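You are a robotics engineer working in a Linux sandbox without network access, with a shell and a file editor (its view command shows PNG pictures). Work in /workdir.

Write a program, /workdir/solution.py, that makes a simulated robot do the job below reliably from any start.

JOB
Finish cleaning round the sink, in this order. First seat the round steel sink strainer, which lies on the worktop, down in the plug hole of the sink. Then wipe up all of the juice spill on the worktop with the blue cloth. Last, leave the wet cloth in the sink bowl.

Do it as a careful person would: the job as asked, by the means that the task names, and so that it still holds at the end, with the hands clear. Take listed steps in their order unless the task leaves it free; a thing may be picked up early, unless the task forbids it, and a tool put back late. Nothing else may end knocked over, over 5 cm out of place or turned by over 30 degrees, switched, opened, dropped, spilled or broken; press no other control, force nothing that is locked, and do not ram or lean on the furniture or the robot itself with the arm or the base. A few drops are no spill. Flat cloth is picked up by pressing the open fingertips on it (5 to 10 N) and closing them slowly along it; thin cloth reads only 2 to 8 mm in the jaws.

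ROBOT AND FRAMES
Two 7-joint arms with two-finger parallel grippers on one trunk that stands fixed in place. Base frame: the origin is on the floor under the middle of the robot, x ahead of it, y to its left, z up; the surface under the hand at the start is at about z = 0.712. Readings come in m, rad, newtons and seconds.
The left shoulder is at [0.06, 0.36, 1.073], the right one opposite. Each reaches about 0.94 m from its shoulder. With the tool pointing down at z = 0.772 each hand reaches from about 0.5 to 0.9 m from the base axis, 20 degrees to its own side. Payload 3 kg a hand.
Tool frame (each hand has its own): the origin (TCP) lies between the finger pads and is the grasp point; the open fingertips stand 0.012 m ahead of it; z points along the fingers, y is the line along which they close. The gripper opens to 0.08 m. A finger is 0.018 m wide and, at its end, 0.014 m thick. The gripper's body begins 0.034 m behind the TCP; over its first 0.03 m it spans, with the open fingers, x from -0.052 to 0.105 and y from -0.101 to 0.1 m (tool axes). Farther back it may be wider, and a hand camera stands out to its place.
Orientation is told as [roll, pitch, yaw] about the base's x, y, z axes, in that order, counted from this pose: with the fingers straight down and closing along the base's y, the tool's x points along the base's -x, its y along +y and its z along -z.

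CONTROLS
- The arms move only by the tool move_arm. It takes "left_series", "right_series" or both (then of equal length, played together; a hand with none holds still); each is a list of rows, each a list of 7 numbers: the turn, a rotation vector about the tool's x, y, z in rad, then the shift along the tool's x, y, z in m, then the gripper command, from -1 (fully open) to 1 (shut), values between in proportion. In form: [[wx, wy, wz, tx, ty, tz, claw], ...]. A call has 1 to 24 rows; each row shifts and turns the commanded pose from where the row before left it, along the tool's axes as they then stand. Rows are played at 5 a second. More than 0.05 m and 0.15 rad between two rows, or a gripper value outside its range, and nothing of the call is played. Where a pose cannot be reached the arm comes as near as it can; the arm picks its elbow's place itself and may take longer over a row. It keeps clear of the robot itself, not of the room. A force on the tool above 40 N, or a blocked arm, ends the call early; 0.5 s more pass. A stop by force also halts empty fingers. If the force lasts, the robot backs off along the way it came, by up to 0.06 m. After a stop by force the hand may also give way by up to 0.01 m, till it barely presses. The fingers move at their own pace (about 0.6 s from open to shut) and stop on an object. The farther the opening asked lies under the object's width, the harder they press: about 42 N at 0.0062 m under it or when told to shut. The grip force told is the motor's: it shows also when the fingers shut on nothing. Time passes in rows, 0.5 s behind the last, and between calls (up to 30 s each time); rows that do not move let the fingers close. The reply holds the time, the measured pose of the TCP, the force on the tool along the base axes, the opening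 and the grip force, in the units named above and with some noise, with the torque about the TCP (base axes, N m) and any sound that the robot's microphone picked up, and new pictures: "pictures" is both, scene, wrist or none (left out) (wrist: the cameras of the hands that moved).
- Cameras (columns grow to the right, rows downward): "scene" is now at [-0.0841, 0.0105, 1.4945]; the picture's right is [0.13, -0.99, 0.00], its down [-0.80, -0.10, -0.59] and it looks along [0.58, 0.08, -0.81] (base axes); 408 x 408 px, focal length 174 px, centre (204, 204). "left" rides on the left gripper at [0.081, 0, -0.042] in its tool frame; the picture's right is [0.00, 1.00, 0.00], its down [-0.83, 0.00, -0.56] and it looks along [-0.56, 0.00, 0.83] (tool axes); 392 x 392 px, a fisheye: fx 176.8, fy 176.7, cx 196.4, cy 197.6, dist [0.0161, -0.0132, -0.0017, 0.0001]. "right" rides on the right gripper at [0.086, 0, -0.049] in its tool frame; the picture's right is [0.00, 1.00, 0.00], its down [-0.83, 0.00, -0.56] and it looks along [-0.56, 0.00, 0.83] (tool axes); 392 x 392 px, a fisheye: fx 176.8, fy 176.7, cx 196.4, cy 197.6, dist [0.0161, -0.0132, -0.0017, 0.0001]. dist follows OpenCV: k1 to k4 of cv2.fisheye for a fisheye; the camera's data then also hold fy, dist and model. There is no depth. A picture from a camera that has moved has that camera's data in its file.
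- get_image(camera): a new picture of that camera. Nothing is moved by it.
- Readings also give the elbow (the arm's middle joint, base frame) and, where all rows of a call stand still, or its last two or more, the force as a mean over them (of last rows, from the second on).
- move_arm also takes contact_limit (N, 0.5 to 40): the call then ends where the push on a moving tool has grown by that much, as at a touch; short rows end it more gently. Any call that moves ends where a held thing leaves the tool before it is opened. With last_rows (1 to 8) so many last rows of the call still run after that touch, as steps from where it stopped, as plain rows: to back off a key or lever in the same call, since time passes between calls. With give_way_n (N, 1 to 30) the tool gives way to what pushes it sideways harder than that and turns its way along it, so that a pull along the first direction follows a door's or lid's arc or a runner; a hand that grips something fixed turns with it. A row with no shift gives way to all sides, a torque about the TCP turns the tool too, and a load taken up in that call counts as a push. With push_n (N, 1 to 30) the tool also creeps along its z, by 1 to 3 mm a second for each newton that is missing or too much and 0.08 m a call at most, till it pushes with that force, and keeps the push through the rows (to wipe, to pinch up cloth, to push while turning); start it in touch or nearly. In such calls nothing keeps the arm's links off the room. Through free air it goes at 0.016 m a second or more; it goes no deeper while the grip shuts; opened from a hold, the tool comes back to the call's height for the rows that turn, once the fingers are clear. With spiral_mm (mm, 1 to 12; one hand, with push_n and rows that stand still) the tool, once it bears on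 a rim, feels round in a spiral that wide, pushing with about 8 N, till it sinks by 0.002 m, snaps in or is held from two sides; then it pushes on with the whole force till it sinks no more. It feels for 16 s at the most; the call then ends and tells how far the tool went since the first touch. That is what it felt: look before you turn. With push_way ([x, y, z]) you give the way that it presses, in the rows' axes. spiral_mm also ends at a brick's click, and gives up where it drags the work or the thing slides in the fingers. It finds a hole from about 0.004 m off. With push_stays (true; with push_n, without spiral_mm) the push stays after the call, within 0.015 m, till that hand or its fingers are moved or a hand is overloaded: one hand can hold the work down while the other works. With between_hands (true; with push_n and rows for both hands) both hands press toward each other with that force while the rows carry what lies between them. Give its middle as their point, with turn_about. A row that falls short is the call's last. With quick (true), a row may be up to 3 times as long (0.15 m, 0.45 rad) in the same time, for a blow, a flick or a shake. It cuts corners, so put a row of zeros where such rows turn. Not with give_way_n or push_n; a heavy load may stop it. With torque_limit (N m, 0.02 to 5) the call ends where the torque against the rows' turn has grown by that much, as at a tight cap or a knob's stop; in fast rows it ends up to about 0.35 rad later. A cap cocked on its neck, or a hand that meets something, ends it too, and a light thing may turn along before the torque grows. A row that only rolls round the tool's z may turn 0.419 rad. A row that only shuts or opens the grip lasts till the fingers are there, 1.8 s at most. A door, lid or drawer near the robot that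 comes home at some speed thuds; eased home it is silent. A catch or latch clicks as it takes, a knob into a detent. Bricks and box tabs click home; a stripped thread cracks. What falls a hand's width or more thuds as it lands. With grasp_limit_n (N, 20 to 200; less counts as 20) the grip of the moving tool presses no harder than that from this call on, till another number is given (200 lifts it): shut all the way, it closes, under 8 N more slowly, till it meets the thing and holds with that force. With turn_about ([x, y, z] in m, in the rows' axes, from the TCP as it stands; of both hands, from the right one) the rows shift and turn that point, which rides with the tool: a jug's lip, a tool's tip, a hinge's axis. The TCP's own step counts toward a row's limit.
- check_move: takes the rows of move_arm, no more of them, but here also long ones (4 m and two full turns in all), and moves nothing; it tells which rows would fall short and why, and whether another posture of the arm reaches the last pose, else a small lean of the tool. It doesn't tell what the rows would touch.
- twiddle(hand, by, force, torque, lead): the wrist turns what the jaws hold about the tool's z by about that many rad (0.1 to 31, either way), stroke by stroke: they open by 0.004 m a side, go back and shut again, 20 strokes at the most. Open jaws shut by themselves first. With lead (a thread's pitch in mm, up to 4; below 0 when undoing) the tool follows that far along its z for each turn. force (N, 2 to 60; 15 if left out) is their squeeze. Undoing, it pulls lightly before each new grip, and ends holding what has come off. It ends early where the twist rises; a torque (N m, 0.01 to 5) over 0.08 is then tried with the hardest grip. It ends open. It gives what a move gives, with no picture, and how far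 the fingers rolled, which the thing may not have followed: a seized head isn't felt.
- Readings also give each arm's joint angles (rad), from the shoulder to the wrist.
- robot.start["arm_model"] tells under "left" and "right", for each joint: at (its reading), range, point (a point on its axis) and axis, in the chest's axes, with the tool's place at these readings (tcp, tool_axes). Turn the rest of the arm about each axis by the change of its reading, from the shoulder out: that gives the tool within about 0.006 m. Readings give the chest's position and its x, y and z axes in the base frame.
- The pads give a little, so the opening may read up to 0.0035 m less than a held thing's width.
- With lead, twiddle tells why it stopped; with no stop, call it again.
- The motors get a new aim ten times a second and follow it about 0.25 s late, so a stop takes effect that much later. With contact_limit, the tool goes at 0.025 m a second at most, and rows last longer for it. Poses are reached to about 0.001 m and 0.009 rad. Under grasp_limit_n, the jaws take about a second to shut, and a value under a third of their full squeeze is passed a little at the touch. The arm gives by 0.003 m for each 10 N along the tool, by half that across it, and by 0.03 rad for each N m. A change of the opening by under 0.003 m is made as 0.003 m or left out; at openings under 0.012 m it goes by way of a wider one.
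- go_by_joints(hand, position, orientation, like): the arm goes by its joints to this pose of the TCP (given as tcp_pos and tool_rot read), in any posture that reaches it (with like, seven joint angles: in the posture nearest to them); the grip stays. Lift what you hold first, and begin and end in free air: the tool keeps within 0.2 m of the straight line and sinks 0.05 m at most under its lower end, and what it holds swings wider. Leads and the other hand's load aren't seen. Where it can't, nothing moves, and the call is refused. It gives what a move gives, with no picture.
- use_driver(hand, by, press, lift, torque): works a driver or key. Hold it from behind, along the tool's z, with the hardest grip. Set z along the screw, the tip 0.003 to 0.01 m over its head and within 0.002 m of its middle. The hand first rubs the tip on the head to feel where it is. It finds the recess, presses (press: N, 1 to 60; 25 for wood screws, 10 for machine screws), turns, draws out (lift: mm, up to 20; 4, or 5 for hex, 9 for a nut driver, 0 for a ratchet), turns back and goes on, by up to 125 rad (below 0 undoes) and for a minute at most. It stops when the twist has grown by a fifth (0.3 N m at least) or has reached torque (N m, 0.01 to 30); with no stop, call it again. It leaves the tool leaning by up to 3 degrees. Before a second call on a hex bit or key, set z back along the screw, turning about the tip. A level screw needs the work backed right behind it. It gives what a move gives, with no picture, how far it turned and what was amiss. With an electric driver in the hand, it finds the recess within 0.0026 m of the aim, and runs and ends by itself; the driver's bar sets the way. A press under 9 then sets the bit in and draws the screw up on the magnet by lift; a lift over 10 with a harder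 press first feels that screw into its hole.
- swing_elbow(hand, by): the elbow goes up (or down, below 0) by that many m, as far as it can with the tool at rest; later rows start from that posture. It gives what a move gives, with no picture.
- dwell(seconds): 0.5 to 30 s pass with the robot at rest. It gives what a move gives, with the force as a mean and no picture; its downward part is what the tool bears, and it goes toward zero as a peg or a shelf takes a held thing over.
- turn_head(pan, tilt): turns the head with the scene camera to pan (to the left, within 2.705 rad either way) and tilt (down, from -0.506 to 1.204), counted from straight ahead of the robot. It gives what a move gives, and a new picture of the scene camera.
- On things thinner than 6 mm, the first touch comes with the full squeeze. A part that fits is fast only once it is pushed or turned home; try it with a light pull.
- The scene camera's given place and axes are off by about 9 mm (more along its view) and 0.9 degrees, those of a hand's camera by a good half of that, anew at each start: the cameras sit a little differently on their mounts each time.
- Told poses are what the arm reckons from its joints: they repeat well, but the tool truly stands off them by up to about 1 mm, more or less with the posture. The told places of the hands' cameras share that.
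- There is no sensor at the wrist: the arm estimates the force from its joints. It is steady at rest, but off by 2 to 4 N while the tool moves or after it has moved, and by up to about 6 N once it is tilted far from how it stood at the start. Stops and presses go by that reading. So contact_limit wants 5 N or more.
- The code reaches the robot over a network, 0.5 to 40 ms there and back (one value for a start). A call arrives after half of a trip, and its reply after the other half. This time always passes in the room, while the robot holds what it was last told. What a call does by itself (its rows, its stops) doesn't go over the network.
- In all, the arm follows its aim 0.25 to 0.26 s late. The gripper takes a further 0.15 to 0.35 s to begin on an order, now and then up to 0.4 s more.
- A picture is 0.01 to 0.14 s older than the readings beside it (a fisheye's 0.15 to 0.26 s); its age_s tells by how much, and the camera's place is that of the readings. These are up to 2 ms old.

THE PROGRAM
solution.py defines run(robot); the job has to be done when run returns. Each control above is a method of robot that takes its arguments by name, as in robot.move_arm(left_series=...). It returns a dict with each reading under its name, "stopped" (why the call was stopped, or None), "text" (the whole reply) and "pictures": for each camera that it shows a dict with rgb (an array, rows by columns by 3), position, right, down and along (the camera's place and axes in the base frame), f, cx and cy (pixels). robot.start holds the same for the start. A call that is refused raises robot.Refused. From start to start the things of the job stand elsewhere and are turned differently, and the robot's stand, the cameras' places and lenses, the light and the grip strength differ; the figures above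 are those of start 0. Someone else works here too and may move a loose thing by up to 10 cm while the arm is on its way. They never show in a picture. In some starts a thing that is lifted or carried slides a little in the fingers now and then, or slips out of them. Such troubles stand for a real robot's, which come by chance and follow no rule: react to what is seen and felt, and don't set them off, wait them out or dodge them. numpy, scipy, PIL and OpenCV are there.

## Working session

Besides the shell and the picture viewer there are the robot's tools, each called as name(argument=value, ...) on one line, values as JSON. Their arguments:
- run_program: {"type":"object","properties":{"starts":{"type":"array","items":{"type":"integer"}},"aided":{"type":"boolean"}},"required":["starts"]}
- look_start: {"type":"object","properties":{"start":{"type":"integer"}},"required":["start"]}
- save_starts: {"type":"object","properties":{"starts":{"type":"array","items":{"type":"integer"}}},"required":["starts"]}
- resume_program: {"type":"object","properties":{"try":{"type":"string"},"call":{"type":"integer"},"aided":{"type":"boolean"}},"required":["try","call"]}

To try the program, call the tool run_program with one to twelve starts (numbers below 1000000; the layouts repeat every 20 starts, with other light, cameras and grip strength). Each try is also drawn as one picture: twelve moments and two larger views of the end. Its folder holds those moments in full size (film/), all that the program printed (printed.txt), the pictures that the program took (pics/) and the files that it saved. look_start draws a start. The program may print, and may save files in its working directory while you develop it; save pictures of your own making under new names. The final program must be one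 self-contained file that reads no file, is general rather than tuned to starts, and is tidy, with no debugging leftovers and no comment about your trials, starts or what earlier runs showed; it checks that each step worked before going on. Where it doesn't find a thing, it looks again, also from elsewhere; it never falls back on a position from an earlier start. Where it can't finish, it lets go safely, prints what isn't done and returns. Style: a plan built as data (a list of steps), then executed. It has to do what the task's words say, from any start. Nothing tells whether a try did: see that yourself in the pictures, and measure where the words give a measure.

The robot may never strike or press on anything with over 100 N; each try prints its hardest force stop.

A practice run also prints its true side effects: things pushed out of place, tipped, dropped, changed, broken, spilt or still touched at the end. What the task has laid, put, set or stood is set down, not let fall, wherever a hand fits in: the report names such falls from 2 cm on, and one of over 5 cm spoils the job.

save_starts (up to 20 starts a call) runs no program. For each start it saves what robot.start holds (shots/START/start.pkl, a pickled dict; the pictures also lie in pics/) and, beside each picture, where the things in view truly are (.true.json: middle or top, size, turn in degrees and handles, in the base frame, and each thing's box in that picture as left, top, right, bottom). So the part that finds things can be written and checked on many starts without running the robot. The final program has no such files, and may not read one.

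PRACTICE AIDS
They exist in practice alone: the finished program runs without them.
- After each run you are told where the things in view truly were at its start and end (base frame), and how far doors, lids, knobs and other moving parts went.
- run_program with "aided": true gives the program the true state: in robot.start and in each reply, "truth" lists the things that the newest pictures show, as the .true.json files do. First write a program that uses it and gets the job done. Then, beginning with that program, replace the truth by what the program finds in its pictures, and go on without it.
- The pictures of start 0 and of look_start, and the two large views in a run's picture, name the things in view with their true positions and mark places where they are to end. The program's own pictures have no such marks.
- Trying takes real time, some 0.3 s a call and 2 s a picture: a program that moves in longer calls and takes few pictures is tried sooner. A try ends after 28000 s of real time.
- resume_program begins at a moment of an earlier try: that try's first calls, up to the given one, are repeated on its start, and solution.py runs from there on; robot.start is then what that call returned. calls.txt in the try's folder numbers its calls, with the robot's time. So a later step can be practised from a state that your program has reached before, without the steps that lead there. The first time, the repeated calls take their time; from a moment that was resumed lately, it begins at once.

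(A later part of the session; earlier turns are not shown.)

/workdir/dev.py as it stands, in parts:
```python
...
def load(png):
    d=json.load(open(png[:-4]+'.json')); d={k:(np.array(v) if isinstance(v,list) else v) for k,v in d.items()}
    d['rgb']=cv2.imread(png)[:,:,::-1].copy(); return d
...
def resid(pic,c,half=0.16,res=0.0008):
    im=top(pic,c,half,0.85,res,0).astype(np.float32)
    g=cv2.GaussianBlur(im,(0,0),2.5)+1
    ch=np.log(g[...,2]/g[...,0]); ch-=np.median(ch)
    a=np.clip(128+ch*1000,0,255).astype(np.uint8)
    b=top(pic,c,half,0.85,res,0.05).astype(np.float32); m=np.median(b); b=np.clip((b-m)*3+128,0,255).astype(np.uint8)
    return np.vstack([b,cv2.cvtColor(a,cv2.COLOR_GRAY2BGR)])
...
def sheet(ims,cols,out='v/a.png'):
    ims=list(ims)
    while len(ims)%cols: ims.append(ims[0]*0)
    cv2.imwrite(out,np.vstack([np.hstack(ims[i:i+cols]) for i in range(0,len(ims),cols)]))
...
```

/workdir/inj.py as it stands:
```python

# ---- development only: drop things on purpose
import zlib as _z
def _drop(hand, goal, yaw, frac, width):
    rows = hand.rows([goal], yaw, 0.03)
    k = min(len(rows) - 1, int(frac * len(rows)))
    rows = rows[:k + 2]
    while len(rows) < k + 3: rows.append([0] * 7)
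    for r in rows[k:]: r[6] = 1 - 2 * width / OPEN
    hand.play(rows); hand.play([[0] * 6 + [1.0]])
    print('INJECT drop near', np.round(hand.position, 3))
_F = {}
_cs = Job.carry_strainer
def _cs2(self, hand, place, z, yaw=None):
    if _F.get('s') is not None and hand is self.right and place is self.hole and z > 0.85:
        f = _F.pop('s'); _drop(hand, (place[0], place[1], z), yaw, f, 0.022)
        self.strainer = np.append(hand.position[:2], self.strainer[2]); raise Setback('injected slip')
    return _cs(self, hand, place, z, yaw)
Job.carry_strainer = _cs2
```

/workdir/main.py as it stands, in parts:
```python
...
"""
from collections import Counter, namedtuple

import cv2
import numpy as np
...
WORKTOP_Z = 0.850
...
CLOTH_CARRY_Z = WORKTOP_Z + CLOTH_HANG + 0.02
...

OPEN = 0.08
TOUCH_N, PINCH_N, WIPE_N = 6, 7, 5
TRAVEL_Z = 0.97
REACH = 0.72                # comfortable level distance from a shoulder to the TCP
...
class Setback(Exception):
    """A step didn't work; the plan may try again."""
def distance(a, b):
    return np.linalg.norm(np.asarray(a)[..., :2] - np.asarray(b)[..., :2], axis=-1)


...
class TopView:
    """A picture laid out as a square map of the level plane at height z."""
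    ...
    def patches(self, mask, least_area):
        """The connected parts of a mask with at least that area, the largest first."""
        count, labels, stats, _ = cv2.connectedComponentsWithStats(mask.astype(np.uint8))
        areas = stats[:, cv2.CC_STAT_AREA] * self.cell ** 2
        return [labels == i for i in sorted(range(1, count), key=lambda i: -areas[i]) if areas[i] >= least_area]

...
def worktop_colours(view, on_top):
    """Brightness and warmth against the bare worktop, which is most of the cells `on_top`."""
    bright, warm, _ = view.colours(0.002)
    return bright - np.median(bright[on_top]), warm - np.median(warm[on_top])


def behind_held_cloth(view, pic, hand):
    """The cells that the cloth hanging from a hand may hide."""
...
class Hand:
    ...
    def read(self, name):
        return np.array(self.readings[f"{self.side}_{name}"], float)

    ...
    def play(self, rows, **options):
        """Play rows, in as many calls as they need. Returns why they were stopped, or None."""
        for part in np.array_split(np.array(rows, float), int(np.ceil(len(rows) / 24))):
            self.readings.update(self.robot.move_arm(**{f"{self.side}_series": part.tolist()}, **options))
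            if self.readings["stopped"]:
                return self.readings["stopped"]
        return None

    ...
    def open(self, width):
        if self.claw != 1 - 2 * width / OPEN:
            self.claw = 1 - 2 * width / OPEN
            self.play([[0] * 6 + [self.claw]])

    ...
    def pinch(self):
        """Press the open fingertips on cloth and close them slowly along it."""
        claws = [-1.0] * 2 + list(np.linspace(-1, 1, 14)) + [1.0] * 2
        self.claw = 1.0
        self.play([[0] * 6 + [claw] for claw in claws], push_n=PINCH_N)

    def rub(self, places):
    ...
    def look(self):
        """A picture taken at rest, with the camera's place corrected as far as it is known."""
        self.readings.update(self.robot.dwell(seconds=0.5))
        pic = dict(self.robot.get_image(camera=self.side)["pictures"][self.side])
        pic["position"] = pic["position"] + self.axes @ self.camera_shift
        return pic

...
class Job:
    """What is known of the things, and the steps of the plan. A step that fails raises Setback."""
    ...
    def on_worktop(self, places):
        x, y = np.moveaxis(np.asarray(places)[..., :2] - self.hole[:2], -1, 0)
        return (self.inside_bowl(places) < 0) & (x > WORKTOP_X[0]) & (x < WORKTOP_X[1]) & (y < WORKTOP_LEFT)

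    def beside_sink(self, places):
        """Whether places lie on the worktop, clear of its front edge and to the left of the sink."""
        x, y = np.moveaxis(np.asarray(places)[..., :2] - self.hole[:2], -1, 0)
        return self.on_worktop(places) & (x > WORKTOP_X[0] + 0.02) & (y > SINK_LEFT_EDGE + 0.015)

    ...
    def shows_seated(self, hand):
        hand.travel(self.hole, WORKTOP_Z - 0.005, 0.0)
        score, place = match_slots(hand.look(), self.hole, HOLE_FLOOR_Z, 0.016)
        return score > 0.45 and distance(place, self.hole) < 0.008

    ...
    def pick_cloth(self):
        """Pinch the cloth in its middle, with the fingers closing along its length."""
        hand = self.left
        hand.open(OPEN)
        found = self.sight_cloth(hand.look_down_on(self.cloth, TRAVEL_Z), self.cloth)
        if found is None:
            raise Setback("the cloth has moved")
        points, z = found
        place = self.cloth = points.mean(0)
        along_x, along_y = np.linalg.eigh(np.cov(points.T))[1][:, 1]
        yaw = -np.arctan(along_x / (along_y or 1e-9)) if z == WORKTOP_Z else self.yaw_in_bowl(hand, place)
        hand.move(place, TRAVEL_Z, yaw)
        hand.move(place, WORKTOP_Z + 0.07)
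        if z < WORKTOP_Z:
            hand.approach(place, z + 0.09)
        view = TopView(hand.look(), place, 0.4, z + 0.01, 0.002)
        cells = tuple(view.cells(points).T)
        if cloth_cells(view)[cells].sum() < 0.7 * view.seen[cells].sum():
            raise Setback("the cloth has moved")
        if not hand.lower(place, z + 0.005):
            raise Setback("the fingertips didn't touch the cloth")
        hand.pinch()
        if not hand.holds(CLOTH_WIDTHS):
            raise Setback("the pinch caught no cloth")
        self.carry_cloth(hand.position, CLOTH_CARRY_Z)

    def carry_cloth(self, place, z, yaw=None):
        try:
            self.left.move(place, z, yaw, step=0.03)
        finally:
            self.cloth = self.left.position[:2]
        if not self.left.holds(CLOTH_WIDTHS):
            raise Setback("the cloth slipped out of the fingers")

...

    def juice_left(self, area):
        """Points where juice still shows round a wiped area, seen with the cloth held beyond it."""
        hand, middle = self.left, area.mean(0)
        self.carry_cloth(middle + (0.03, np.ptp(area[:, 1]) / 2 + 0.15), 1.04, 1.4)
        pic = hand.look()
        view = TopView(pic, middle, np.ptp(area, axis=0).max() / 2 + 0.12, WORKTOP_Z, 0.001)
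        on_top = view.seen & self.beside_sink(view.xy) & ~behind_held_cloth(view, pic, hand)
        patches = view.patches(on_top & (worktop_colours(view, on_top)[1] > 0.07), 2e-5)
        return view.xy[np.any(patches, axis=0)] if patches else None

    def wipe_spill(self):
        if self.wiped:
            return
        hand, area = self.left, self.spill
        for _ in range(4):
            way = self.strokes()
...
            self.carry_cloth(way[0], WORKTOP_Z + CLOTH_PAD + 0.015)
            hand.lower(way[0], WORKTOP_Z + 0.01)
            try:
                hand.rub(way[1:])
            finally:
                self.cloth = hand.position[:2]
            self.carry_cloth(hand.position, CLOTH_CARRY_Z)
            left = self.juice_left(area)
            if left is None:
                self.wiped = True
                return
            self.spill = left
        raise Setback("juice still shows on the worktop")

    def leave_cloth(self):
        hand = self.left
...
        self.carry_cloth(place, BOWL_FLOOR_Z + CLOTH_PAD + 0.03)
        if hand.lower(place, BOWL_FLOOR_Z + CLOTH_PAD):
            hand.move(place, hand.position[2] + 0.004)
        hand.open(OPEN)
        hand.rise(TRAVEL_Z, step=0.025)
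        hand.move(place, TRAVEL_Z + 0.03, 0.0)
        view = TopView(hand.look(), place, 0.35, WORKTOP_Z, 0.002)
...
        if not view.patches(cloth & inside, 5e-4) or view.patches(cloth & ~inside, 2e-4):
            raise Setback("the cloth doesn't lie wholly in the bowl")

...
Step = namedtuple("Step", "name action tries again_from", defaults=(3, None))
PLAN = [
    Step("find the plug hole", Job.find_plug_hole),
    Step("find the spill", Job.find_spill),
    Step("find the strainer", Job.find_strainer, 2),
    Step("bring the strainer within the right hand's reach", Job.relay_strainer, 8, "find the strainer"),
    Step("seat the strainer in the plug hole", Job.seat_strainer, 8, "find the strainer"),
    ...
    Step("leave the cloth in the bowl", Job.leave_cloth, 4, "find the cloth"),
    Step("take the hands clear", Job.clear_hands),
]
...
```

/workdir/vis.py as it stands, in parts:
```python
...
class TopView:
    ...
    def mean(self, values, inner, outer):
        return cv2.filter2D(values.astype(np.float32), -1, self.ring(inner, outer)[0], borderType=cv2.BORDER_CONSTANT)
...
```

```bash
cd /workdir && cat > chk2.py <<'E'
import sys,pickle,re,glob,numpy as np,cv2,dev,main as M
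ims=[]
for d in sorted(sum([glob.glob(a) for a in sys.argv[1:]],[])):
    D=pickle.load(open(d+'/data.pkl','rb')); log=open(d+'/log.txt').read()
    hole=np.array([float(x) for x in re.search(r'measure .*-> \[(.*)\]',log).group(1).split()])
    W=[e for e in D if e['step']=='wipe up the spill']
    e=W[-1]; c=hole[:2]+(-0.087,0.38)
    class R: start={}
    J=M.Job(R); J.hole=hole
    class H: position=e['p']; axes=e['R']
    v=M.TopView(e['pic'],c,0.17,0.85,0.001); on=v.seen&J.beside_sink(v.xy)&~M.behind_held_cloth(v,e['pic'],H)
    w=M.worktop_colours(v,on)[1]
    area=(abs(v.xy[...,0]-c[0])<0.12)&(abs(v.xy[...,1]-c[1])<0.09)
    print(d,'rounds',len(W),'cover %.2f'%on[area].mean(),'warm max %.3f'%w[on].max(),'in area %.3f'%w[on&area].max())
    im=dev.resid(e['pic'],c,0.17,0.001); m=on[::-1,::-1][:340,:340].astype(np.uint8)
    cs,_=cv2.findContours(m,cv2.RETR_LIST,cv2.CHAIN_APPROX_NONE); cv2.drawContours(im,cs,-1,(0,0,255),1)
    ims.append(im)
dev.sheet(ims,4)
E
python3 chk2.py 'runs/011_*'; grep -h "push_n" runs/011_*/log.txt | cut -c1-120
```

```text
runs/011_start126 rounds 1 cover 0.51 warm max 0.022 in area 0.022
runs/011_start130 rounds 1 cover 0.50 warm max 0.029 in area 0.029
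runs/011_start146 rounds 1 cover 0.53 warm max 0.025 in area 0.020
runs/011_start150 rounds 1 cover 0.56 warm max 0.030 in area 0.030
runs/011_start166 rounds 1 cover 0.54 warm max 0.027 in area 0.020
runs/011_start170 rounds 1 cover 0.58 warm max 0.036 in area 0.025
runs/011_start186 rounds 1 cover 0.56 warm max 0.023 in area 0.020
runs/011_start190 rounds 1 cover 0.50 warm max 0.023 in area 0.023
t 88.2 l 18 [ 0.3401 -0.0999  0.8713] yaw -0.06 F [ 0.5 -0.8  7.2] open 0.0109 {'push_n': 7} 
t 114.1 l 18 [0.3673 0.0284 0.8716] yaw -0.17 F [-0.2  0.4  6. ] open 0.0184 {'push_n': 7} 
t 135.7 l 69 [0.4218 0.1299 0.8718] yaw 0.00 F [ 5.1 -1.   4.8] open 0.0181 {'push_n': 5} 
t 157.2 l 18 [ 0.3961 -0.0022  0.8702] yaw -0.05 F [-1.6  1.2  7.2] open 0.0115 {'push_n': 7} 
t 179.6 l 69 [0.479  0.2311 0.8734] yaw 0.00 F [3.3 0.5 4.9] open 0.0111 {'push_n': 5} 
t 212.5 l 18 [0.5967 0.2482 0.8782] yaw 0.48 F [0.9 3.1 7.1] open 0.0192 {'push_n': 7} 
t 113.8 l 18 [ 0.3441 -0.1013  0.8716] yaw -0.06 F [-1.  -3.5  7.4] open 0.0104 {'push_n': 7} 
t 140.3 l 18 [ 0.3533 -0.0685  0.8707] yaw -0.30 F [ 1.5 -1.9  2.8] open 0.0172 {'push_n': 7} STOP stopped in row 13 (le
t 162.7 l 69 [0.4266 0.1294 0.8703] yaw 0.01 F [ 2.  -2.8  6.1] open 0.0109 {'push_n': 5} 
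t 95.6 l 18 [ 0.3913 -0.005   0.8695] yaw -0.07 F [ 2.3 -0.1  7. ] open 0.0102 {'push_n': 7} 
t 117.4 l 69 [0.4723 0.2255 0.875 ] yaw -0.00 F [4.6 1.5 6.3] open 0.0101 {'push_n': 5} 
t 149.5 l 18 [0.6103 0.099  0.8762] yaw 1.23 F [-1.   0.2  8. ] open 0.0195 {'push_n': 7} 
t 87.0 l 18 [ 0.3437 -0.1053  0.8702] yaw -0.07 F [-1.6  0.3  7.6] open 0.0109 {'push_n': 7} 
t 110.0 l 69 [0.4278 0.1275 0.8735] yaw 0.00 F [ 3.9 -3.7  5.7] open 0.0108 {'push_n': 5} 
t 153.5 l 18 [ 0.5612 -0.1594  0.7278] yaw 1.29 F [-0.2  0.2  7.9] open 0.0156 {'push_n': 7} 
t 86.9 l 18 [ 0.3985 -0.0104  0.8698] yaw -0.06 F [-1.9 -0.1  6.7] open 0.0104 {'push_n': 7} 
t 111.2 l 18 [0.4502 0.1823 0.8745] yaw -0.19 F [0.3 1.8 7.2] open 0.0158 {'push_n': 7} 
t 131.9 l 69 [0.4814 0.2178 0.876 ] yaw -0.01 F [2.8 0.1 5.4] open 0.0156 {'push_n': 5} 
t 82.7 l 18 [ 0.3454 -0.1078  0.8691] yaw -0.05 F [-0.4  0.4  6.2] open 0.0103 {'push_n': 7} 
t 104.7 l 69 [0.4285 0.1252 0.8745] yaw 0.01 F [ 3.3 -0.8  4.6] open 0.0101 {'push_n': 5} 
t 138.6 l 18 [0.5435 0.2379 0.8693] yaw 1.50 F [ 0.6 -1.3  7.4] open 0.0173 {'push_n': 7} 
t 84.4 l 18 [0.3931 0.0022 0.87  ] yaw -0.05 F [-0.5  0.7  6.3] open 0.0102 {'push_n': 7} 
t 106.1 l 69 [0.4739 0.2341 0.8716] yaw -0.00 F [ 2.3 -1.5  7.6] open 0.0099 {'push_n': 5} 
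t 148.9 l 18 [ 0.6135 -0.0117  0.7325] yaw 1.61 F [-0.4 -0.9  7.2] open 0.0177 {'push_n': 7} 
```

View /workdir/v/a.png

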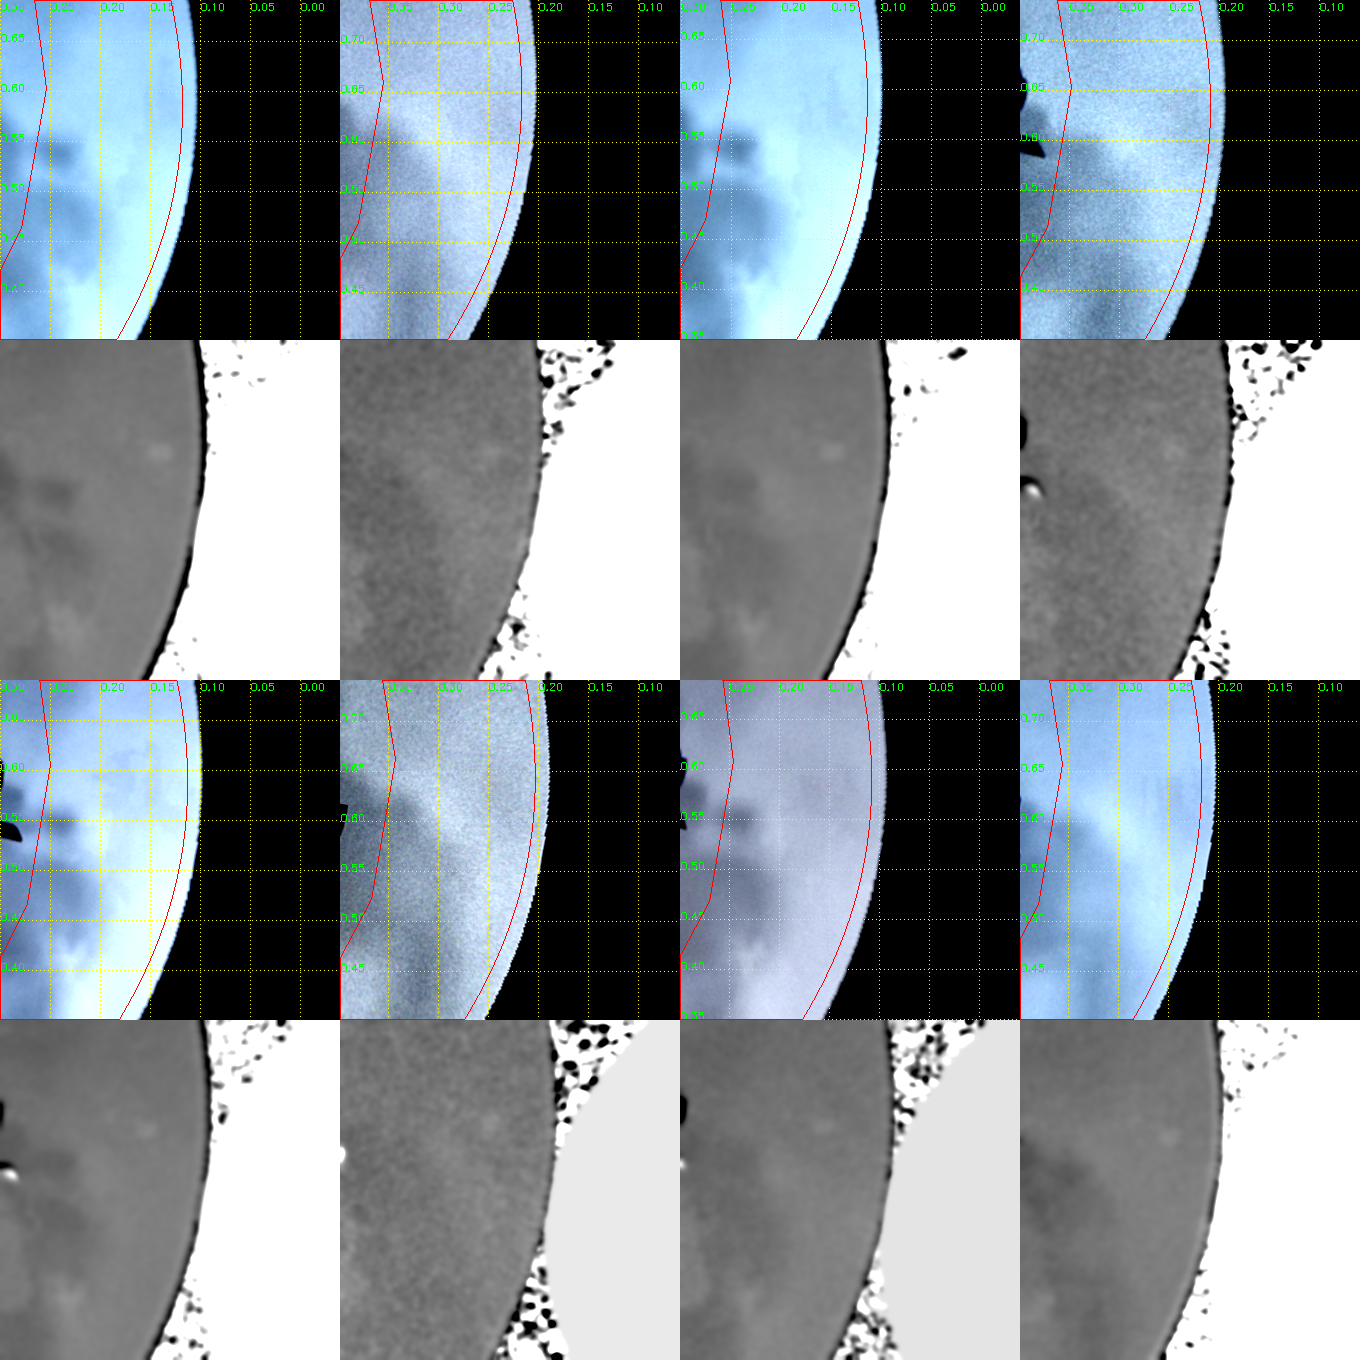

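```bash
cd /workdir && grep -n "STOP stopped in row 13" -B3 -A3 runs/011_start146/log.txt | cut -c1-220; grep -n "row 13" runs/011_start146/calls.txt | cut -c1-400; python3 - <<'E'
import pickle,re,numpy as np,cv2,dev
ims=[]
for s in (130,186,150):
    d=f'runs/011_start{s}'; D=pickle.load(open(d+'/data.pkl','rb')); log=open(d+'/log.txt').read()
    hole=np.array([float(x) for x in re.search(r'measure .*-> \[(.*)\]',log).group(1).split()])
    c=hole[:2]+(-0.07,0.38)
    for e in ([e for e in D if e['step']=='find the spill'][-1],[e for e in D if e['step']=='find the cloth'][-1],D[-1]):
        ims.append(dev.resid(e['pic'],c,0.17,0.0012))
dev.sheet(ims,6)
E
```

```text
106-t 127.2 l 2 [ 0.3524 -0.0668  0.9201] yaw -0.30 F [ 2.9 -2.2  0.3] open 0.0798  
107-   look 18 [0. 0. 0.]
108-t 131.9 l 17 [ 0.3528 -0.0677  0.8706] yaw -0.30 F [ 1.5 -1.9  2.2] open 0.0798 {'contact_limit': 6} STOP stopped in row 16 (left hand): the force on the tool changed by as much as was a
109:t 140.3 l 18 [ 0.3533 -0.0685  0.8707] yaw -0.30 F [ 1.5 -1.9  2.8] open 0.0172 {'push_n': 7} STOP stopped in row 13 (left hand): the held thing left the tool; the commanded pose 
110-t 141.7 l 4 [ 0.353  -0.0677  0.9742] yaw -0.31 F [ 1.5 -3.5 -0.7] open 0.0112  
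111-== wipe up the spill
112-   strokes () -> ((0.4050 0.1292) (0.4250 0.1292) (0.6130 0.1292) (0.6130 0.1792) (0.4250 0.1792) (0.4250 0.0792))
```

View /workdir/v/a.png

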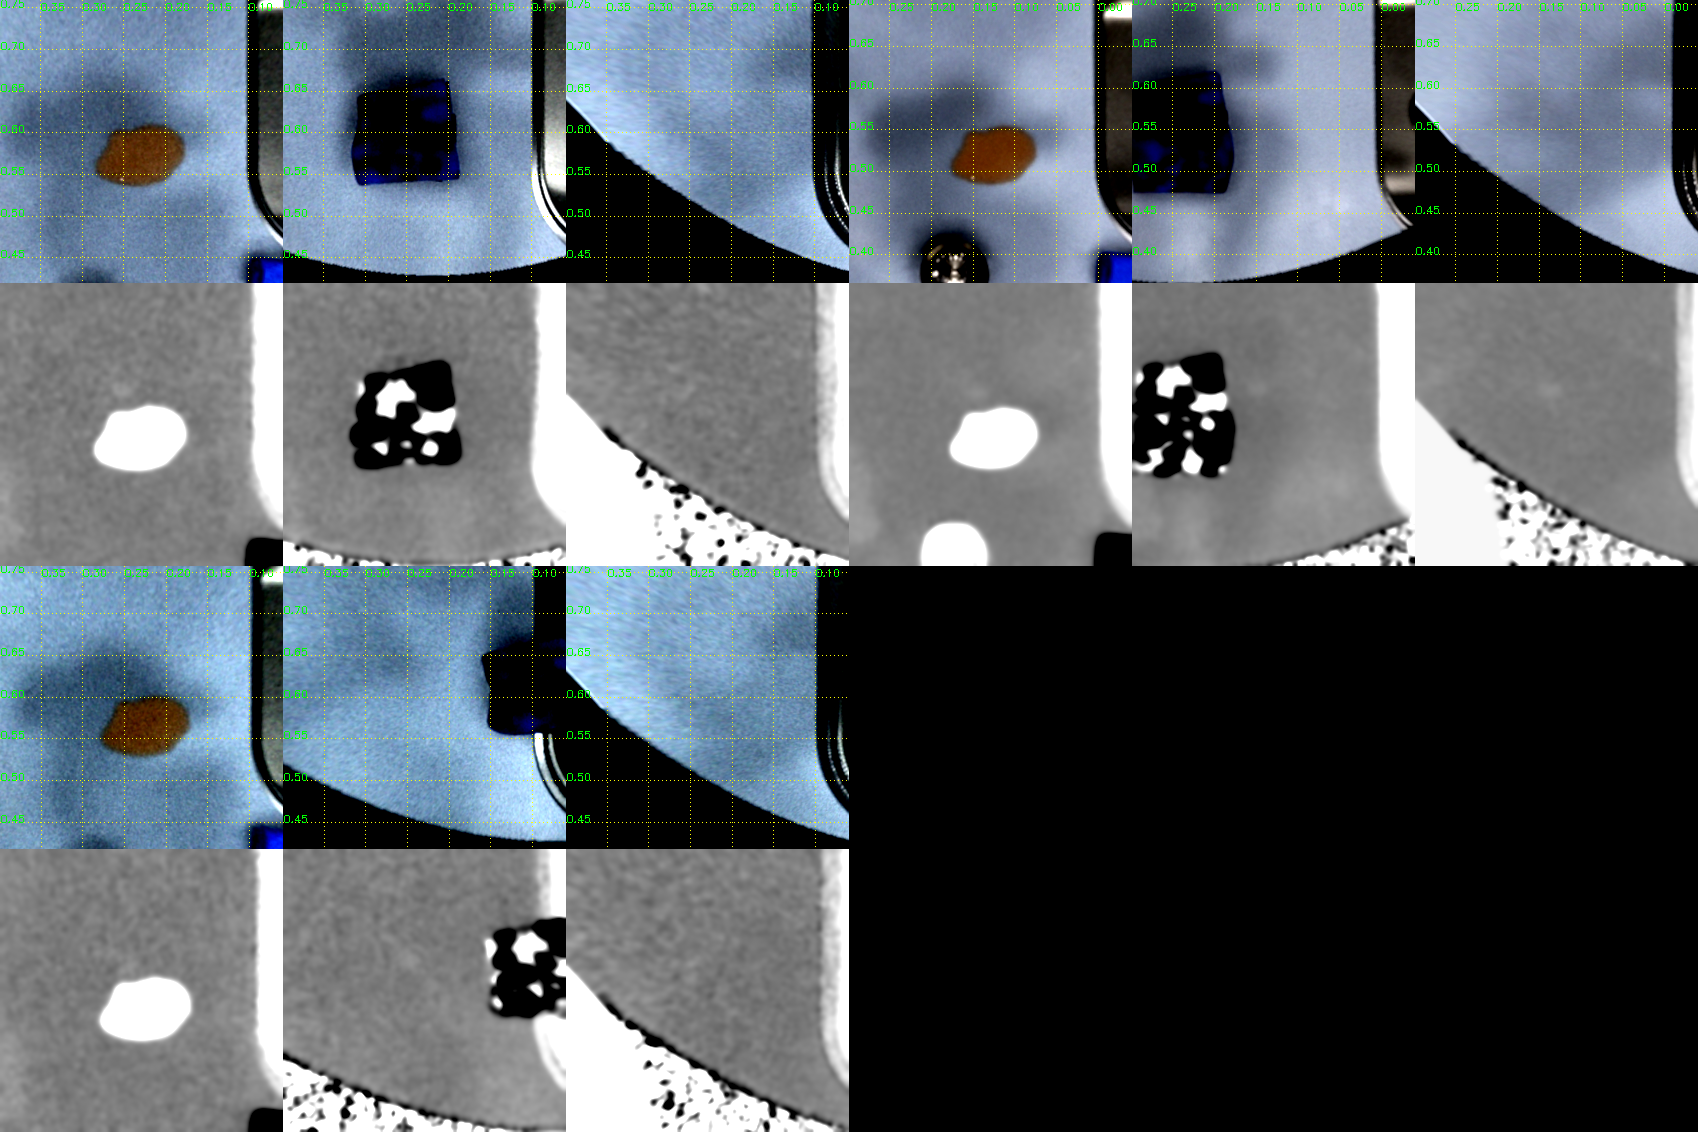

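```bash
cd /workdir && python3 - <<'E'
s=open('main.py').read()
def rep(a,b,n=1):
    global s
    assert s.count(a)==n,(s.count(a),a)
    s=s.replace(a,b)
rep('''        self.play([[0] * 6 + [claw] for claw in claws], push_n=PINCH_N)
''','''        if self.play([[0] * 6 + [claw] for claw in claws], push_n=PINCH_N):
            self.play([[0] * 6 + [self.claw]])
''')
a=s.index('    def juice_left'); b=s.index('    def wipe_spill')
s=s[:a]+'''    def juice_left(self, area):
        """Points where juice still shows round a wiped area, seen strip by strip beside the held cloth."""
        hand, middle, points = self.left, area.mean(0), []
        for y in np.arange(area[:, 1].max() + 0.13, area[:, 1].min() + 0.06, -0.10):
            self.carry_cloth((middle[0] + 0.02, y), 1.06, CLOTH_ASIDE_YAW)
            pic = hand.look()
            view = TopView(pic, middle, np.ptp(area, axis=0).max() / 2 + 0.12, WORKTOP_Z, 0.001)
            on_top = view.seen & self.beside_sink(view.xy) & ~behind_held_cloth(view, pic, hand)
            if not on_top.any():
                raise Setback("the wiped area is out of sight")
            warm = worktop_colours(view, on_top)[1]
            points += [view.xy[patch] for patch in view.patches(on_top & (warm > 0.07), 2e-5)]
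        return np.vstack(points) if points else None

'''+s[b:]
rep('''        place, yaw = self.hole[:2] + (-0.04, 0.11), 1.45
        self.carry_cloth(place, CLOTH_CARRY_Z, yaw)
''','''        place = self.hole[:2] + CLOTH_SPOT
        self.carry_cloth(place, CLOTH_CARRY_Z, CLOTH_ASIDE_YAW)
''')
rep('''
OPEN = 0.08
''','''CLOTH_SPOT = (-0.04, 0.11)  # where it is left, counted from the plug hole
CLOTH_ASIDE_YAW = 1.45      # turns the gripper's short side to the left

OPEN = 0.08
''')
rep('''distance(place, self.hole) < 0.008''','''distance(place, self.hole) < 0.011''')
rep('''        view = TopView(hand.look(), place, 0.4, z + 0.01, 0.002)
''','''        view = TopView(hand.look(), place, abs(points - place).max() + 0.25, z + 0.01, 0.002)
''')
a=s.index('    Step("take the hands clear"')
s=s[:a]+''']


def attempt(robot, name, action):
    try:
        action()
        return True
    except (Setback, robot.Refused) as trouble:
        print(f"{name}: {trouble}")
        return False


def run(robot):
    job, names, setbacks, index = Job(robot), [step.name for step in PLAN], Counter(), 0
    while index < len(PLAN):
        step = PLAN[index]
        if attempt(robot, step.name, partial(step.action, job)):
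            index += 1
            continue
        attempt(robot, "let go", job.let_go)
        setbacks[step.name] += 1
        if setbacks[step.name] >= step.tries:
            break
        index = names.index(step.again_from or step.name)
    attempt(robot, "take the hands clear", job.clear_hands)
    if index < len(PLAN):
        print("Not done: " + "; ".join(names[index:]))
    else:
        print("Done: the strainer is seated, the spill is wiped up and the cloth lies in the bowl.")
'''
rep('''from collections import Counter, namedtuple
''','''from collections import Counter, namedtuple
from functools import partial
''')
open('main.py','w').write(s)
E
sed -n 1,62p main.py; sed -n '/^class Job/,$p' main.py
```

```text
"""Finish cleaning round the sink: seat the strainer, wipe up the juice, leave the cloth in the bowl.

The right hand works in the plug hole and the left hand on the worktop. A strainer that lies beyond
the right hand's reach is first brought nearer by the left. All places come from the hand cameras;
the constants below only describe the robot and the shapes of the things.
"""
from collections import Counter, namedtuple
from functools import partial

import cv2
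import numpy as np
from scipy.ndimage import gaussian_filter1d, map_coordinates
from scipy.optimize import minimize
from scipy.spatial.transform import Rotation

# Heights of the worktop and the sink (m).
WORKTOP_Z = 0.850
BOWL_FLOOR_Z = 0.712
HOLE_FLOOR_Z = 0.682
# The sink seen from above, counted from the plug hole (m).
BOWL_MIDDLE = np.array([0.010, 0.028])
BOWL_HALF_SIZE = np.array([0.203, 0.178])
BOWL_CORNER = 0.085
SINK_LEFT_EDGE = 0.258
WORKTOP_X, WORKTOP_LEFT = (-0.33, 0.14), 0.92      # its open part, in front of the tap and the wall
# Places to look down on when searching, counted from the plug hole (m).
WORKTOP_SPOTS = [(-0.13, 0.42), (-0.13, 0.62), (-0.25, 0.30), (-0.02, 0.52), (-0.25, 0.55), (-0.13, 0.80)]
SINK_SPOTS = [(-0.25, 0.15), (-0.06, 0.10), (0.02, 0.08), (-0.08, -0.04), (-0.25, -0.05)]

# A round edge: its radius, its height over the thing's foot, and its concentric edges as ratios.
Ring = namedtuple("Ring", "radius rise ratios")
FLANGE = Ring(0.0555, 0.027, (1.0, 0.755))
RIM = Ring(0.039, 0.024, (1.0,))

KNOB_GRASP_RISE = 0.032     # TCP over the strainer's foot while it holds the knob
KNOB_WIDTHS = (0.011, 0.017)
KNOB_APPROACH = 0.028       # wider fingers would stand on the basket's wall
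KNOB_RELEASE = 0.022        # wider fingers would wedge in the basket
CLOTH_WIDTHS = (0.0012, 0.035)
CLOTH_HANG = 0.105          # how far the pinched cloth hangs under the TCP
CLOTH_CARRY_Z = WORKTOP_Z + CLOTH_HANG + 0.02
CLOTH_PAD = 0.033           # TCP over a surface on which it presses the pinched cloth
CLOTH_SPOT = (-0.04, 0.11)  # where it is left, counted from the plug hole
CLOTH_ASIDE_YAW = 1.45      # turns the gripper's short side to the left

OPEN = 0.08
TOUCH_N, PINCH_N, WIPE_N = 6, 7, 5
TRAVEL_Z = 0.97
REACH = 0.72                # comfortable level distance from a shoulder to the TCP
SHOULDER = {"left": np.array([0.06, 0.36]), "right": np.array([0.06, -0.36])}
PARK = {"left": (0.42, 0.62, 1.08), "right": (0.42, -0.52, 1.08)}
CAMERA_BACK = 0.083         # the hand camera stands this far from the TCP along the tool's x
FINGERS_DOWN = np.diag([-1.0, 1.0, -1.0])
GRIPPER_OUTLINE = np.array([(-0.052, -0.101), (-0.052, 0.101), (0.052, -0.101), (0.052, 0.101),
                            (0.105, -0.045), (0.105, 0.045)])


class Setback(Exception):
    """A step didn't work; the plan may try again."""


def distance(a, b):
class Job:
    """What is known of the things, and the steps of the plan. A step that fails raises Setback."""

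    def __init__(self, robot):
        readings = dict(robot.start)
        self.left, self.right = Hand(robot, "left", readings), Hand(robot, "right", readings)
        self.hole = None            # middle of the plug hole
        self.spill = None           # points of the juice that is still to be wiped
        self.free_places = None     # points of the bare worktop, each with its clearance
        self.strainer = None        # middle of the strainer's foot, as last seen or felt
        self.cloth = None           # middle of the cloth, as last seen or felt
        self.seated = self.wiped = False

    def use(self, hand):
        """Get the other hand out of this one's way."""
        (self.right if hand is self.left else self.left).park()
        return hand

    def inside_bowl(self, places):
        """How far places lie inside the bowl's wall; below 0 outside it."""
        past = abs(np.asarray(places)[..., :2] - self.hole[:2] - BOWL_MIDDLE) - (BOWL_HALF_SIZE - BOWL_CORNER)
        return BOWL_CORNER - np.linalg.norm(np.maximum(past, 0), axis=-1) - np.minimum(past.max(-1), 0)

    def yaw_in_bowl(self, hand, place):
        """The yaw that leaves the gripper's body the most room beside the bowl's wall."""
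        def room(yaw):
            return self.inside_bowl(place[:2] + GRIPPER_OUTLINE @ tool_axes(0, 0, yaw)[:2, :2].T).min()

        bearing = hand.bearing(place)
        yaw = max(bearing + np.linspace(-2.2, 2.2, 45), key=lambda y: min(room(y), 0.03) - 0.002 * abs(y - bearing))
        if room(yaw) < -0.012:
            raise Setback("the hand doesn't fit beside the bowl's wall")
        return yaw

    def on_worktop(self, places):
        x, y = np.moveaxis(np.asarray(places)[..., :2] - self.hole[:2], -1, 0)
        return (self.inside_bowl(places) < 0) & (x > WORKTOP_X[0]) & (x < WORKTOP_X[1]) & (y < WORKTOP_LEFT)

    def beside_sink(self, places):
        """Whether places lie on the worktop, clear of its front edge and to the left of the sink."""
        x, y = np.moveaxis(np.asarray(places)[..., :2] - self.hole[:2], -1, 0)
        return self.on_worktop(places) & (x > WORKTOP_X[0] + 0.02) & (y > SINK_LEFT_EDGE + 0.015)

    def on_surface(self, places, z):
        """Whether places lie on the surface at that height: the worktop or the bowl's floor."""
        return self.on_worktop(places) if z == WORKTOP_Z else self.inside_bowl(places) > 0.02

    def lookouts(self, spots, last=None):
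        """Places to look down on; where the thing was met before, that place and those near it come first."""
        places = [self.hole[:2] + spot for spot in spots]
        return places if last is None else sorted([last[:2], *places], key=lambda p: distance(p, last))

    # The plug hole and the spill

    def find_plug_hole(self):
        hand = self.use(self.right)
        for lookout in ((0.47, -0.20), (0.47, -0.02), (0.42, -0.38)):
            view = TopView(hand.look_down_on(lookout, 1.05), np.add(lookout, (0.15, 0)), 0.3,
                           HOLE_FLOOR_Z + FLANGE.rise, 0.002)
            for guess in view.peaks(view.roundness(view.edges(0.02), 0.040, 0.060), 0.45, 1):
                self.hole = hand.measure(FLANGE, guess, HOLE_FLOOR_Z, WORKTOP_Z - 0.005, 0.1)
                return
        raise Setback("the plug hole isn't in sight")

    def find_spill(self):
        hand = self.use(self.left)
        for lookout in self.lookouts(WORKTOP_SPOTS):
            view = TopView(hand.look_down_on(lookout, 1.10), lookout, 0.3, WORKTOP_Z, 0.002)
            on_top = view.seen & self.beside_sink(view.xy)
            bright, warm = worktop_colours(view, on_top)
            puddles = view.patches(on_top & (warm > 0.3) & (bright > -0.8), 3e-4)
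            if puddles and not (view.grow(puddles[0], 0.01) & ~view.seen).any():
                self.spill = view.xy[view.grow(puddles[0], 0.003)]
                room = view.clearance(on_top & (abs(warm) < 0.1) & (bright > -0.6))
                self.free_places = view.xy[room > 0], room[room > 0]
                return
        raise Setback("the spill isn't in sight")

    # The strainer

    def sight_strainer(self, pic, around):
        """Round things in a picture as (slot score, foot), the most like an upright strainer first."""
        found = []
        for foot in (WORKTOP_Z, BOWL_FLOOR_Z):
            view = TopView(pic, around, 0.3, foot + RIM.rise, 0.002)
            score = view.roundness(view.edges(0.03), 0.035, 0.043) * self.on_surface(view.xy, foot)
            found += [match_slots(pic, place, foot) for place in view.peaks(score, 0.2, 3)]
        return sorted(found, key=lambda f: -f[0])

    def shows_seated(self, hand):
        hand.travel(self.hole, WORKTOP_Z - 0.005, 0.0)
        score, place = match_slots(hand.look(), self.hole, HOLE_FLOOR_Z, 0.016)
        return score > 0.45 and distance(place, self.hole) < 0.011

    def find_strainer(self):
        if self.strainer is not None and self.inside_bowl(self.strainer) > 0:
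            self.seated = self.shows_seated(self.use(self.right))
            if self.seated:
                return
        for lookout in self.lookouts(WORKTOP_SPOTS + SINK_SPOTS, self.strainer):
            over_bowl = self.inside_bowl(lookout) > 0
            hand = self.use(self.right if lookout[1] < self.hole[1] + 0.28 else self.left)
            found = self.sight_strainer(hand.look_down_on(lookout, 0.92 if over_bowl else 1.06), lookout)
            if found and found[0][0] > 0.33:
                self.strainer = found[0][1]
                return
        raise Setback("no upright strainer is in sight")

    def pick_strainer(self, hand):
        """Take the strainer by its knob."""
        foot = self.strainer[2]
        yaw = 0.6 * hand.bearing(self.strainer)
        hand.open(KNOB_APPROACH)
        place = self.strainer = hand.measure(RIM, self.strainer, foot, max(foot + 0.095, WORKTOP_Z), yaw)
        if foot < WORKTOP_Z:
            yaw = self.yaw_in_bowl(hand, place)
        hand.move(place, hand.position[2], yaw)
        hand.approach(place, foot + 0.075)
        fit = fit_ring(hand.look(), RIM, place, foot)
        if fit is None or distance(fit[0], place) > 0.005:
            raise Setback("the strainer has moved")
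        if hand.lower(place, (foot if foot == WORKTOP_Z else HOLE_FLOOR_Z) + KNOB_GRASP_RISE):
            hand.move(place, hand.position[2] + 0.008)
        hand.shut()
        if not hand.holds(KNOB_WIDTHS):
            raise Setback("the fingers missed the knob")

    def carry_strainer(self, hand, place, z, yaw=None):
        try:
            hand.move(place, z, yaw, step=0.03)
        finally:
            self.strainer = np.append(hand.position[:2], self.strainer[2])
        if not hand.holds(KNOB_WIDTHS):
            raise Setback("the strainer slipped out of the fingers")

    def relay_strainer(self):
        if self.seated or self.right.reaches(self.strainer) or self.inside_bowl(self.strainer) > 0:
            return
        places, room = self.free_places
        worth = np.minimum(room, 0.07) - 0.1 * distance(places, SHOULDER["right"])
        usable = (room > 0.045) & (distance(places, SHOULDER["right"]) < REACH - 0.01)
        if not usable.any():
            raise Setback("there is no free place that both hands reach")
        place = places[np.argmax(np.where(usable, worth, -np.inf))]
        hand = self.use(self.left)
        self.pick_strainer(hand)
        standing, z = WORKTOP_Z + KNOB_GRASP_RISE, hand.position[2] + 0.018
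        self.carry_strainer(hand, hand.position, z)
        self.carry_strainer(hand, place, z)
        if not hand.lower(place, standing - 0.008) or not hand.holds(KNOB_WIDTHS):
            raise Setback("the strainer didn't touch down")
        hand.open(KNOB_RELEASE)
        hand.rise(standing + 0.06, step=0.02)
        fit = fit_ring(hand.look(), RIM, place, WORKTOP_Z)
        if fit is None:
            raise Setback("the strainer isn't where it was set down")
        self.strainer = np.append(fit[0][:2], WORKTOP_Z)

    def seat_strainer(self):
        if self.seated:
            return
        hand = self.use(self.right)
        self.pick_strainer(hand)
        z = max(hand.position[2], self.strainer[2] + KNOB_GRASP_RISE) + 0.025
        self.carry_strainer(hand, hand.position, z)
        self.carry_strainer(hand, self.hole, z, 0.0 if z > WORKTOP_Z else None)
        self.carry_strainer(hand, self.hole, BOWL_FLOOR_Z + KNOB_GRASP_RISE + 0.005)
        self.feel_into_hole(hand)
        hand.open(KNOB_RELEASE)
        hand.rise(BOWL_FLOOR_Z + 0.06, step=0.015)
        self.seated = self.shows_seated(hand)
        if not self.seated:
            raise Setback("the strainer doesn't sit in the plug hole")

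    def feel_into_hole(self, hand):
        """Lower the strainer to the hole's floor; where the hole's edge stops it, yield to its push."""
        place, seat_z = self.hole[:2], HOLE_FLOOR_Z + KNOB_GRASP_RISE
        for _ in range(5):
            unloaded = hand.read("ft_force")[:2]
            hand.lower(place, seat_z - 0.008)
            if hand.position[2] < seat_z + 0.003 or not hand.holds(KNOB_WIDTHS):
                return
            push = hand.read("ft_force")[:2] - unloaded
            place = place + 0.003 * push / max(np.linalg.norm(push), 0.5)
            hand.move(place, hand.position[2] + 0.004)

    # The cloth

    def sight_cloth(self, pic, around):
        """Points of the cloth and the height of the surface that they lie on, or None."""
        for z in (WORKTOP_Z, BOWL_FLOOR_Z):
            view = TopView(pic, around, 0.35, z + 0.01, 0.002)
            for patch in view.patches(cloth_cells(view) & self.on_surface(view.xy, z), 0.002):
                return view.xy[patch], z
        return None

    def find_cloth(self):
        hand = self.use(self.left)
        for lookout in self.lookouts(SINK_SPOTS[:2] + WORKTOP_SPOTS, self.cloth):
            found = self.sight_cloth(hand.look_down_on(lookout, 1.06), lookout)
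            if found:
                self.cloth = found[0].mean(0)
                return
        raise Setback("the cloth isn't in sight")

    def pick_cloth(self):
        """Pinch the cloth in its middle, with the fingers closing along its length."""
        hand = self.left
        hand.open(OPEN)
        found = self.sight_cloth(hand.look_down_on(self.cloth, TRAVEL_Z), self.cloth)
        if found is None:
            raise Setback("the cloth has moved")
        points, z = found
        place = self.cloth = points.mean(0)
        along_x, along_y = np.linalg.eigh(np.cov(points.T))[1][:, 1]
        yaw = -np.arctan(along_x / (along_y or 1e-9)) if z == WORKTOP_Z else self.yaw_in_bowl(hand, place)
        hand.move(place, TRAVEL_Z, yaw)
        hand.move(place, WORKTOP_Z + 0.07)
        if z < WORKTOP_Z:
            hand.approach(place, z + 0.09)
        view = TopView(hand.look(), place, abs(points - place).max() + 0.25, z + 0.01, 0.002)
        cells = tuple(view.cells(points).T)
        if cloth_cells(view)[cells].sum() < 0.7 * view.seen[cells].sum():
            raise Setback("the cloth has moved")
        if not hand.lower(place, z + 0.005):
            raise Setback("the fingertips didn't touch the cloth")
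        hand.pinch()
        if not hand.holds(CLOTH_WIDTHS):
            raise Setback("the pinch caught no cloth")
        self.carry_cloth(hand.position, CLOTH_CARRY_Z)

    def carry_cloth(self, place, z, yaw=None):
        try:
            self.left.move(place, z, yaw, step=0.03)
        finally:
            self.cloth = self.left.position[:2]
        if not self.left.holds(CLOTH_WIDTHS):
            raise Setback("the cloth slipped out of the fingers")

    def strokes(self):
        """Strokes over the juice and well past it: its middle, then each side, then the middle again."""
        low, high = self.spill.min(0), self.spill.max(0)
        near = max(low[0] - 0.06, self.hole[0] - 0.26)
        far = min(high[0] + 0.06, self.hole[0] + 0.10)
        middle = (low[1] + high[1]) / 2
        right = max(low[1], self.hole[1] + SINK_LEFT_EDGE + 0.05)
        lanes = [max(y, right) for y in (middle, high[1], right, middle)]
        way = [(near - 0.02, lanes[0])]
        for count, y in enumerate(lanes):
            ends = (near, far) if count % 2 == 0 else (far, near)
            way += [(x, y) for x in ends]
        return way

    def juice_left(self, area):
        """Points where juice still shows round a wiped area, seen strip by strip beside the held cloth."""
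        hand, middle, points = self.left, area.mean(0), []
        for y in np.arange(area[:, 1].max() + 0.13, area[:, 1].min() + 0.06, -0.10):
            self.carry_cloth((middle[0] + 0.02, y), 1.06, CLOTH_ASIDE_YAW)
            pic = hand.look()
            view = TopView(pic, middle, np.ptp(area, axis=0).max() / 2 + 0.12, WORKTOP_Z, 0.001)
            on_top = view.seen & self.beside_sink(view.xy) & ~behind_held_cloth(view, pic, hand)
            if not on_top.any():
                raise Setback("the wiped area is out of sight")
            warm = worktop_colours(view, on_top)[1]
            points += [view.xy[patch] for patch in view.patches(on_top & (warm > 0.07), 2e-5)]
        return np.vstack(points) if points else None

    def wipe_spill(self):
        if self.wiped:
            return
        hand, area = self.left, self.spill
        for _ in range(4):
            way = self.strokes()
            self.carry_cloth(way[0], CLOTH_CARRY_Z, 0.0)
            self.carry_cloth(way[0], WORKTOP_Z + CLOTH_PAD + 0.015)
            hand.lower(way[0], WORKTOP_Z + 0.01)
            try:
                hand.rub(way[1:])
            finally:
                self.cloth = hand.position[:2]
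            self.carry_cloth(hand.position, CLOTH_CARRY_Z)
            left = self.juice_left(area)
            if left is None:
                self.wiped = True
                return
            self.spill = left
        raise Setback("juice still shows on the worktop")

    def leave_cloth(self):
        hand = self.left
        place = self.hole[:2] + CLOTH_SPOT
        self.carry_cloth(place, CLOTH_CARRY_Z, CLOTH_ASIDE_YAW)
        self.carry_cloth(place, BOWL_FLOOR_Z + CLOTH_PAD + 0.03)
        if hand.lower(place, BOWL_FLOOR_Z + CLOTH_PAD):
            hand.move(place, hand.position[2] + 0.004)
        hand.open(OPEN)
        hand.rise(TRAVEL_Z, step=0.025)
        hand.move(place, TRAVEL_Z + 0.03, 0.0)
        view = TopView(hand.look(), place, 0.35, WORKTOP_Z, 0.002)
        cloth, inside = cloth_cells(view), self.inside_bowl(view.xy) > -0.015
        if not view.patches(cloth & inside, 5e-4) or view.patches(cloth & ~inside, 2e-4):
            raise Setback("the cloth doesn't lie wholly in the bowl")

    # The hands

    def let_go(self):
        """Set down whatever a hand holds, open it and lift it clear."""
        for hand in (self.left, self.right):
            if hand.claw < 1.0:
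                continue
            if hand.read("opening") > CLOTH_WIDTHS[0]:
                hand.lower(hand.position, HOLE_FLOOR_Z)
            hand.open(min(OPEN, float(hand.read("opening")) + 0.009))
            hand.rise(max(hand.position[2] + 0.05, WORKTOP_Z + 0.06), step=0.02)

    def clear_hands(self):
        self.left.park()
        self.right.park()


# -------------------------------------------------------------------------------------------- plan

# After a setback the plan goes on from the step named in `again_from`, or repeats the step itself.
Step = namedtuple("Step", "name action tries again_from", defaults=(3, None))

PLAN = [
    Step("find the plug hole", Job.find_plug_hole),
    Step("find the spill", Job.find_spill),
    Step("find the strainer", Job.find_strainer, 2),
    Step("bring the strainer within the right hand's reach", Job.relay_strainer, 8, "find the strainer"),
    Step("seat the strainer in the plug hole", Job.seat_strainer, 8, "find the strainer"),
    Step("find the cloth", Job.find_cloth, 2),
    Step("pick up the cloth", Job.pick_cloth, 8, "find the cloth"),
    Step("wipe up the spill", Job.wipe_spill, 5, "find the cloth"),
    Step("leave the cloth in the bowl", Job.leave_cloth, 4, "find the cloth"),
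]


def attempt(robot, name, action):
    try:
        action()
        return True
    except (Setback, robot.Refused) as trouble:
        print(f"{name}: {trouble}")
        return False


def run(robot):
    job, names, setbacks, index = Job(robot), [step.name for step in PLAN], Counter(), 0
    while index < len(PLAN):
        step = PLAN[index]
        if attempt(robot, step.name, partial(step.action, job)):
            index += 1
            continue
        attempt(robot, "let go", job.let_go)
        setbacks[step.name] += 1
        if setbacks[step.name] >= step.tries:
            break
        index = names.index(step.again_from or step.name)
    attempt(robot, "take the hands clear", job.clear_hands)
    if index < len(PLAN):
        print("Not done: " + "; ".join(names[index:]))
    else:
        print("Done: the strainer is seated, the spill is wiped up and the cloth lies in the bowl.")
```

```bash
cd /workdir && python3 - <<'E'
s=open('main.py').read()
def rep(a,b,n=1):
    global s
    assert s.count(a)==n,(s.count(a),a)
    s=s.replace(a,b)
rep('''All places come from the hand cameras;
the constants below only describe the robot and the shapes of the things.''','''The things are found with the hand
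cameras; the constants below describe the robot, the shapes of the things and where to search.''')
rep('''# Places to look down on when searching, counted from the plug hole (m).
''','''# Places to look down on when searching: in the base frame for the plug hole, then counted from it (m).
HOLE_LOOKOUTS = [(0.47, -0.20), (0.47, -0.02), (0.42, -0.38)]
''')
rep('''in ((0.47, -0.20), (0.47, -0.02), (0.42, -0.38)):''','''in HOLE_LOOKOUTS:''')
rep('''        if not view.patches(cloth & inside, 5e-4) or view.patches(cloth & ~inside, 2e-4):
''','''        if not view.patches(cloth & inside, 5e-4) or view.patches(cloth & ~inside & self.on_worktop(view.xy), 2e-4):
''')
open('main.py','w').write(s)
E
cat > inj_w.py <<'E'
_st = Job.strokes
def _st2(self):
    way = _st(self)
    if 'w' not in _F:
        _F['w'] = 1; print('INJECT poor first wipe'); return [(x, y + 0.06) for x, y in way[:3]]
    return way
Job.strokes = _st2
E
cat main.py wrap.py inj.py inj_w.py > solution.py
```

```text
(no output)
```

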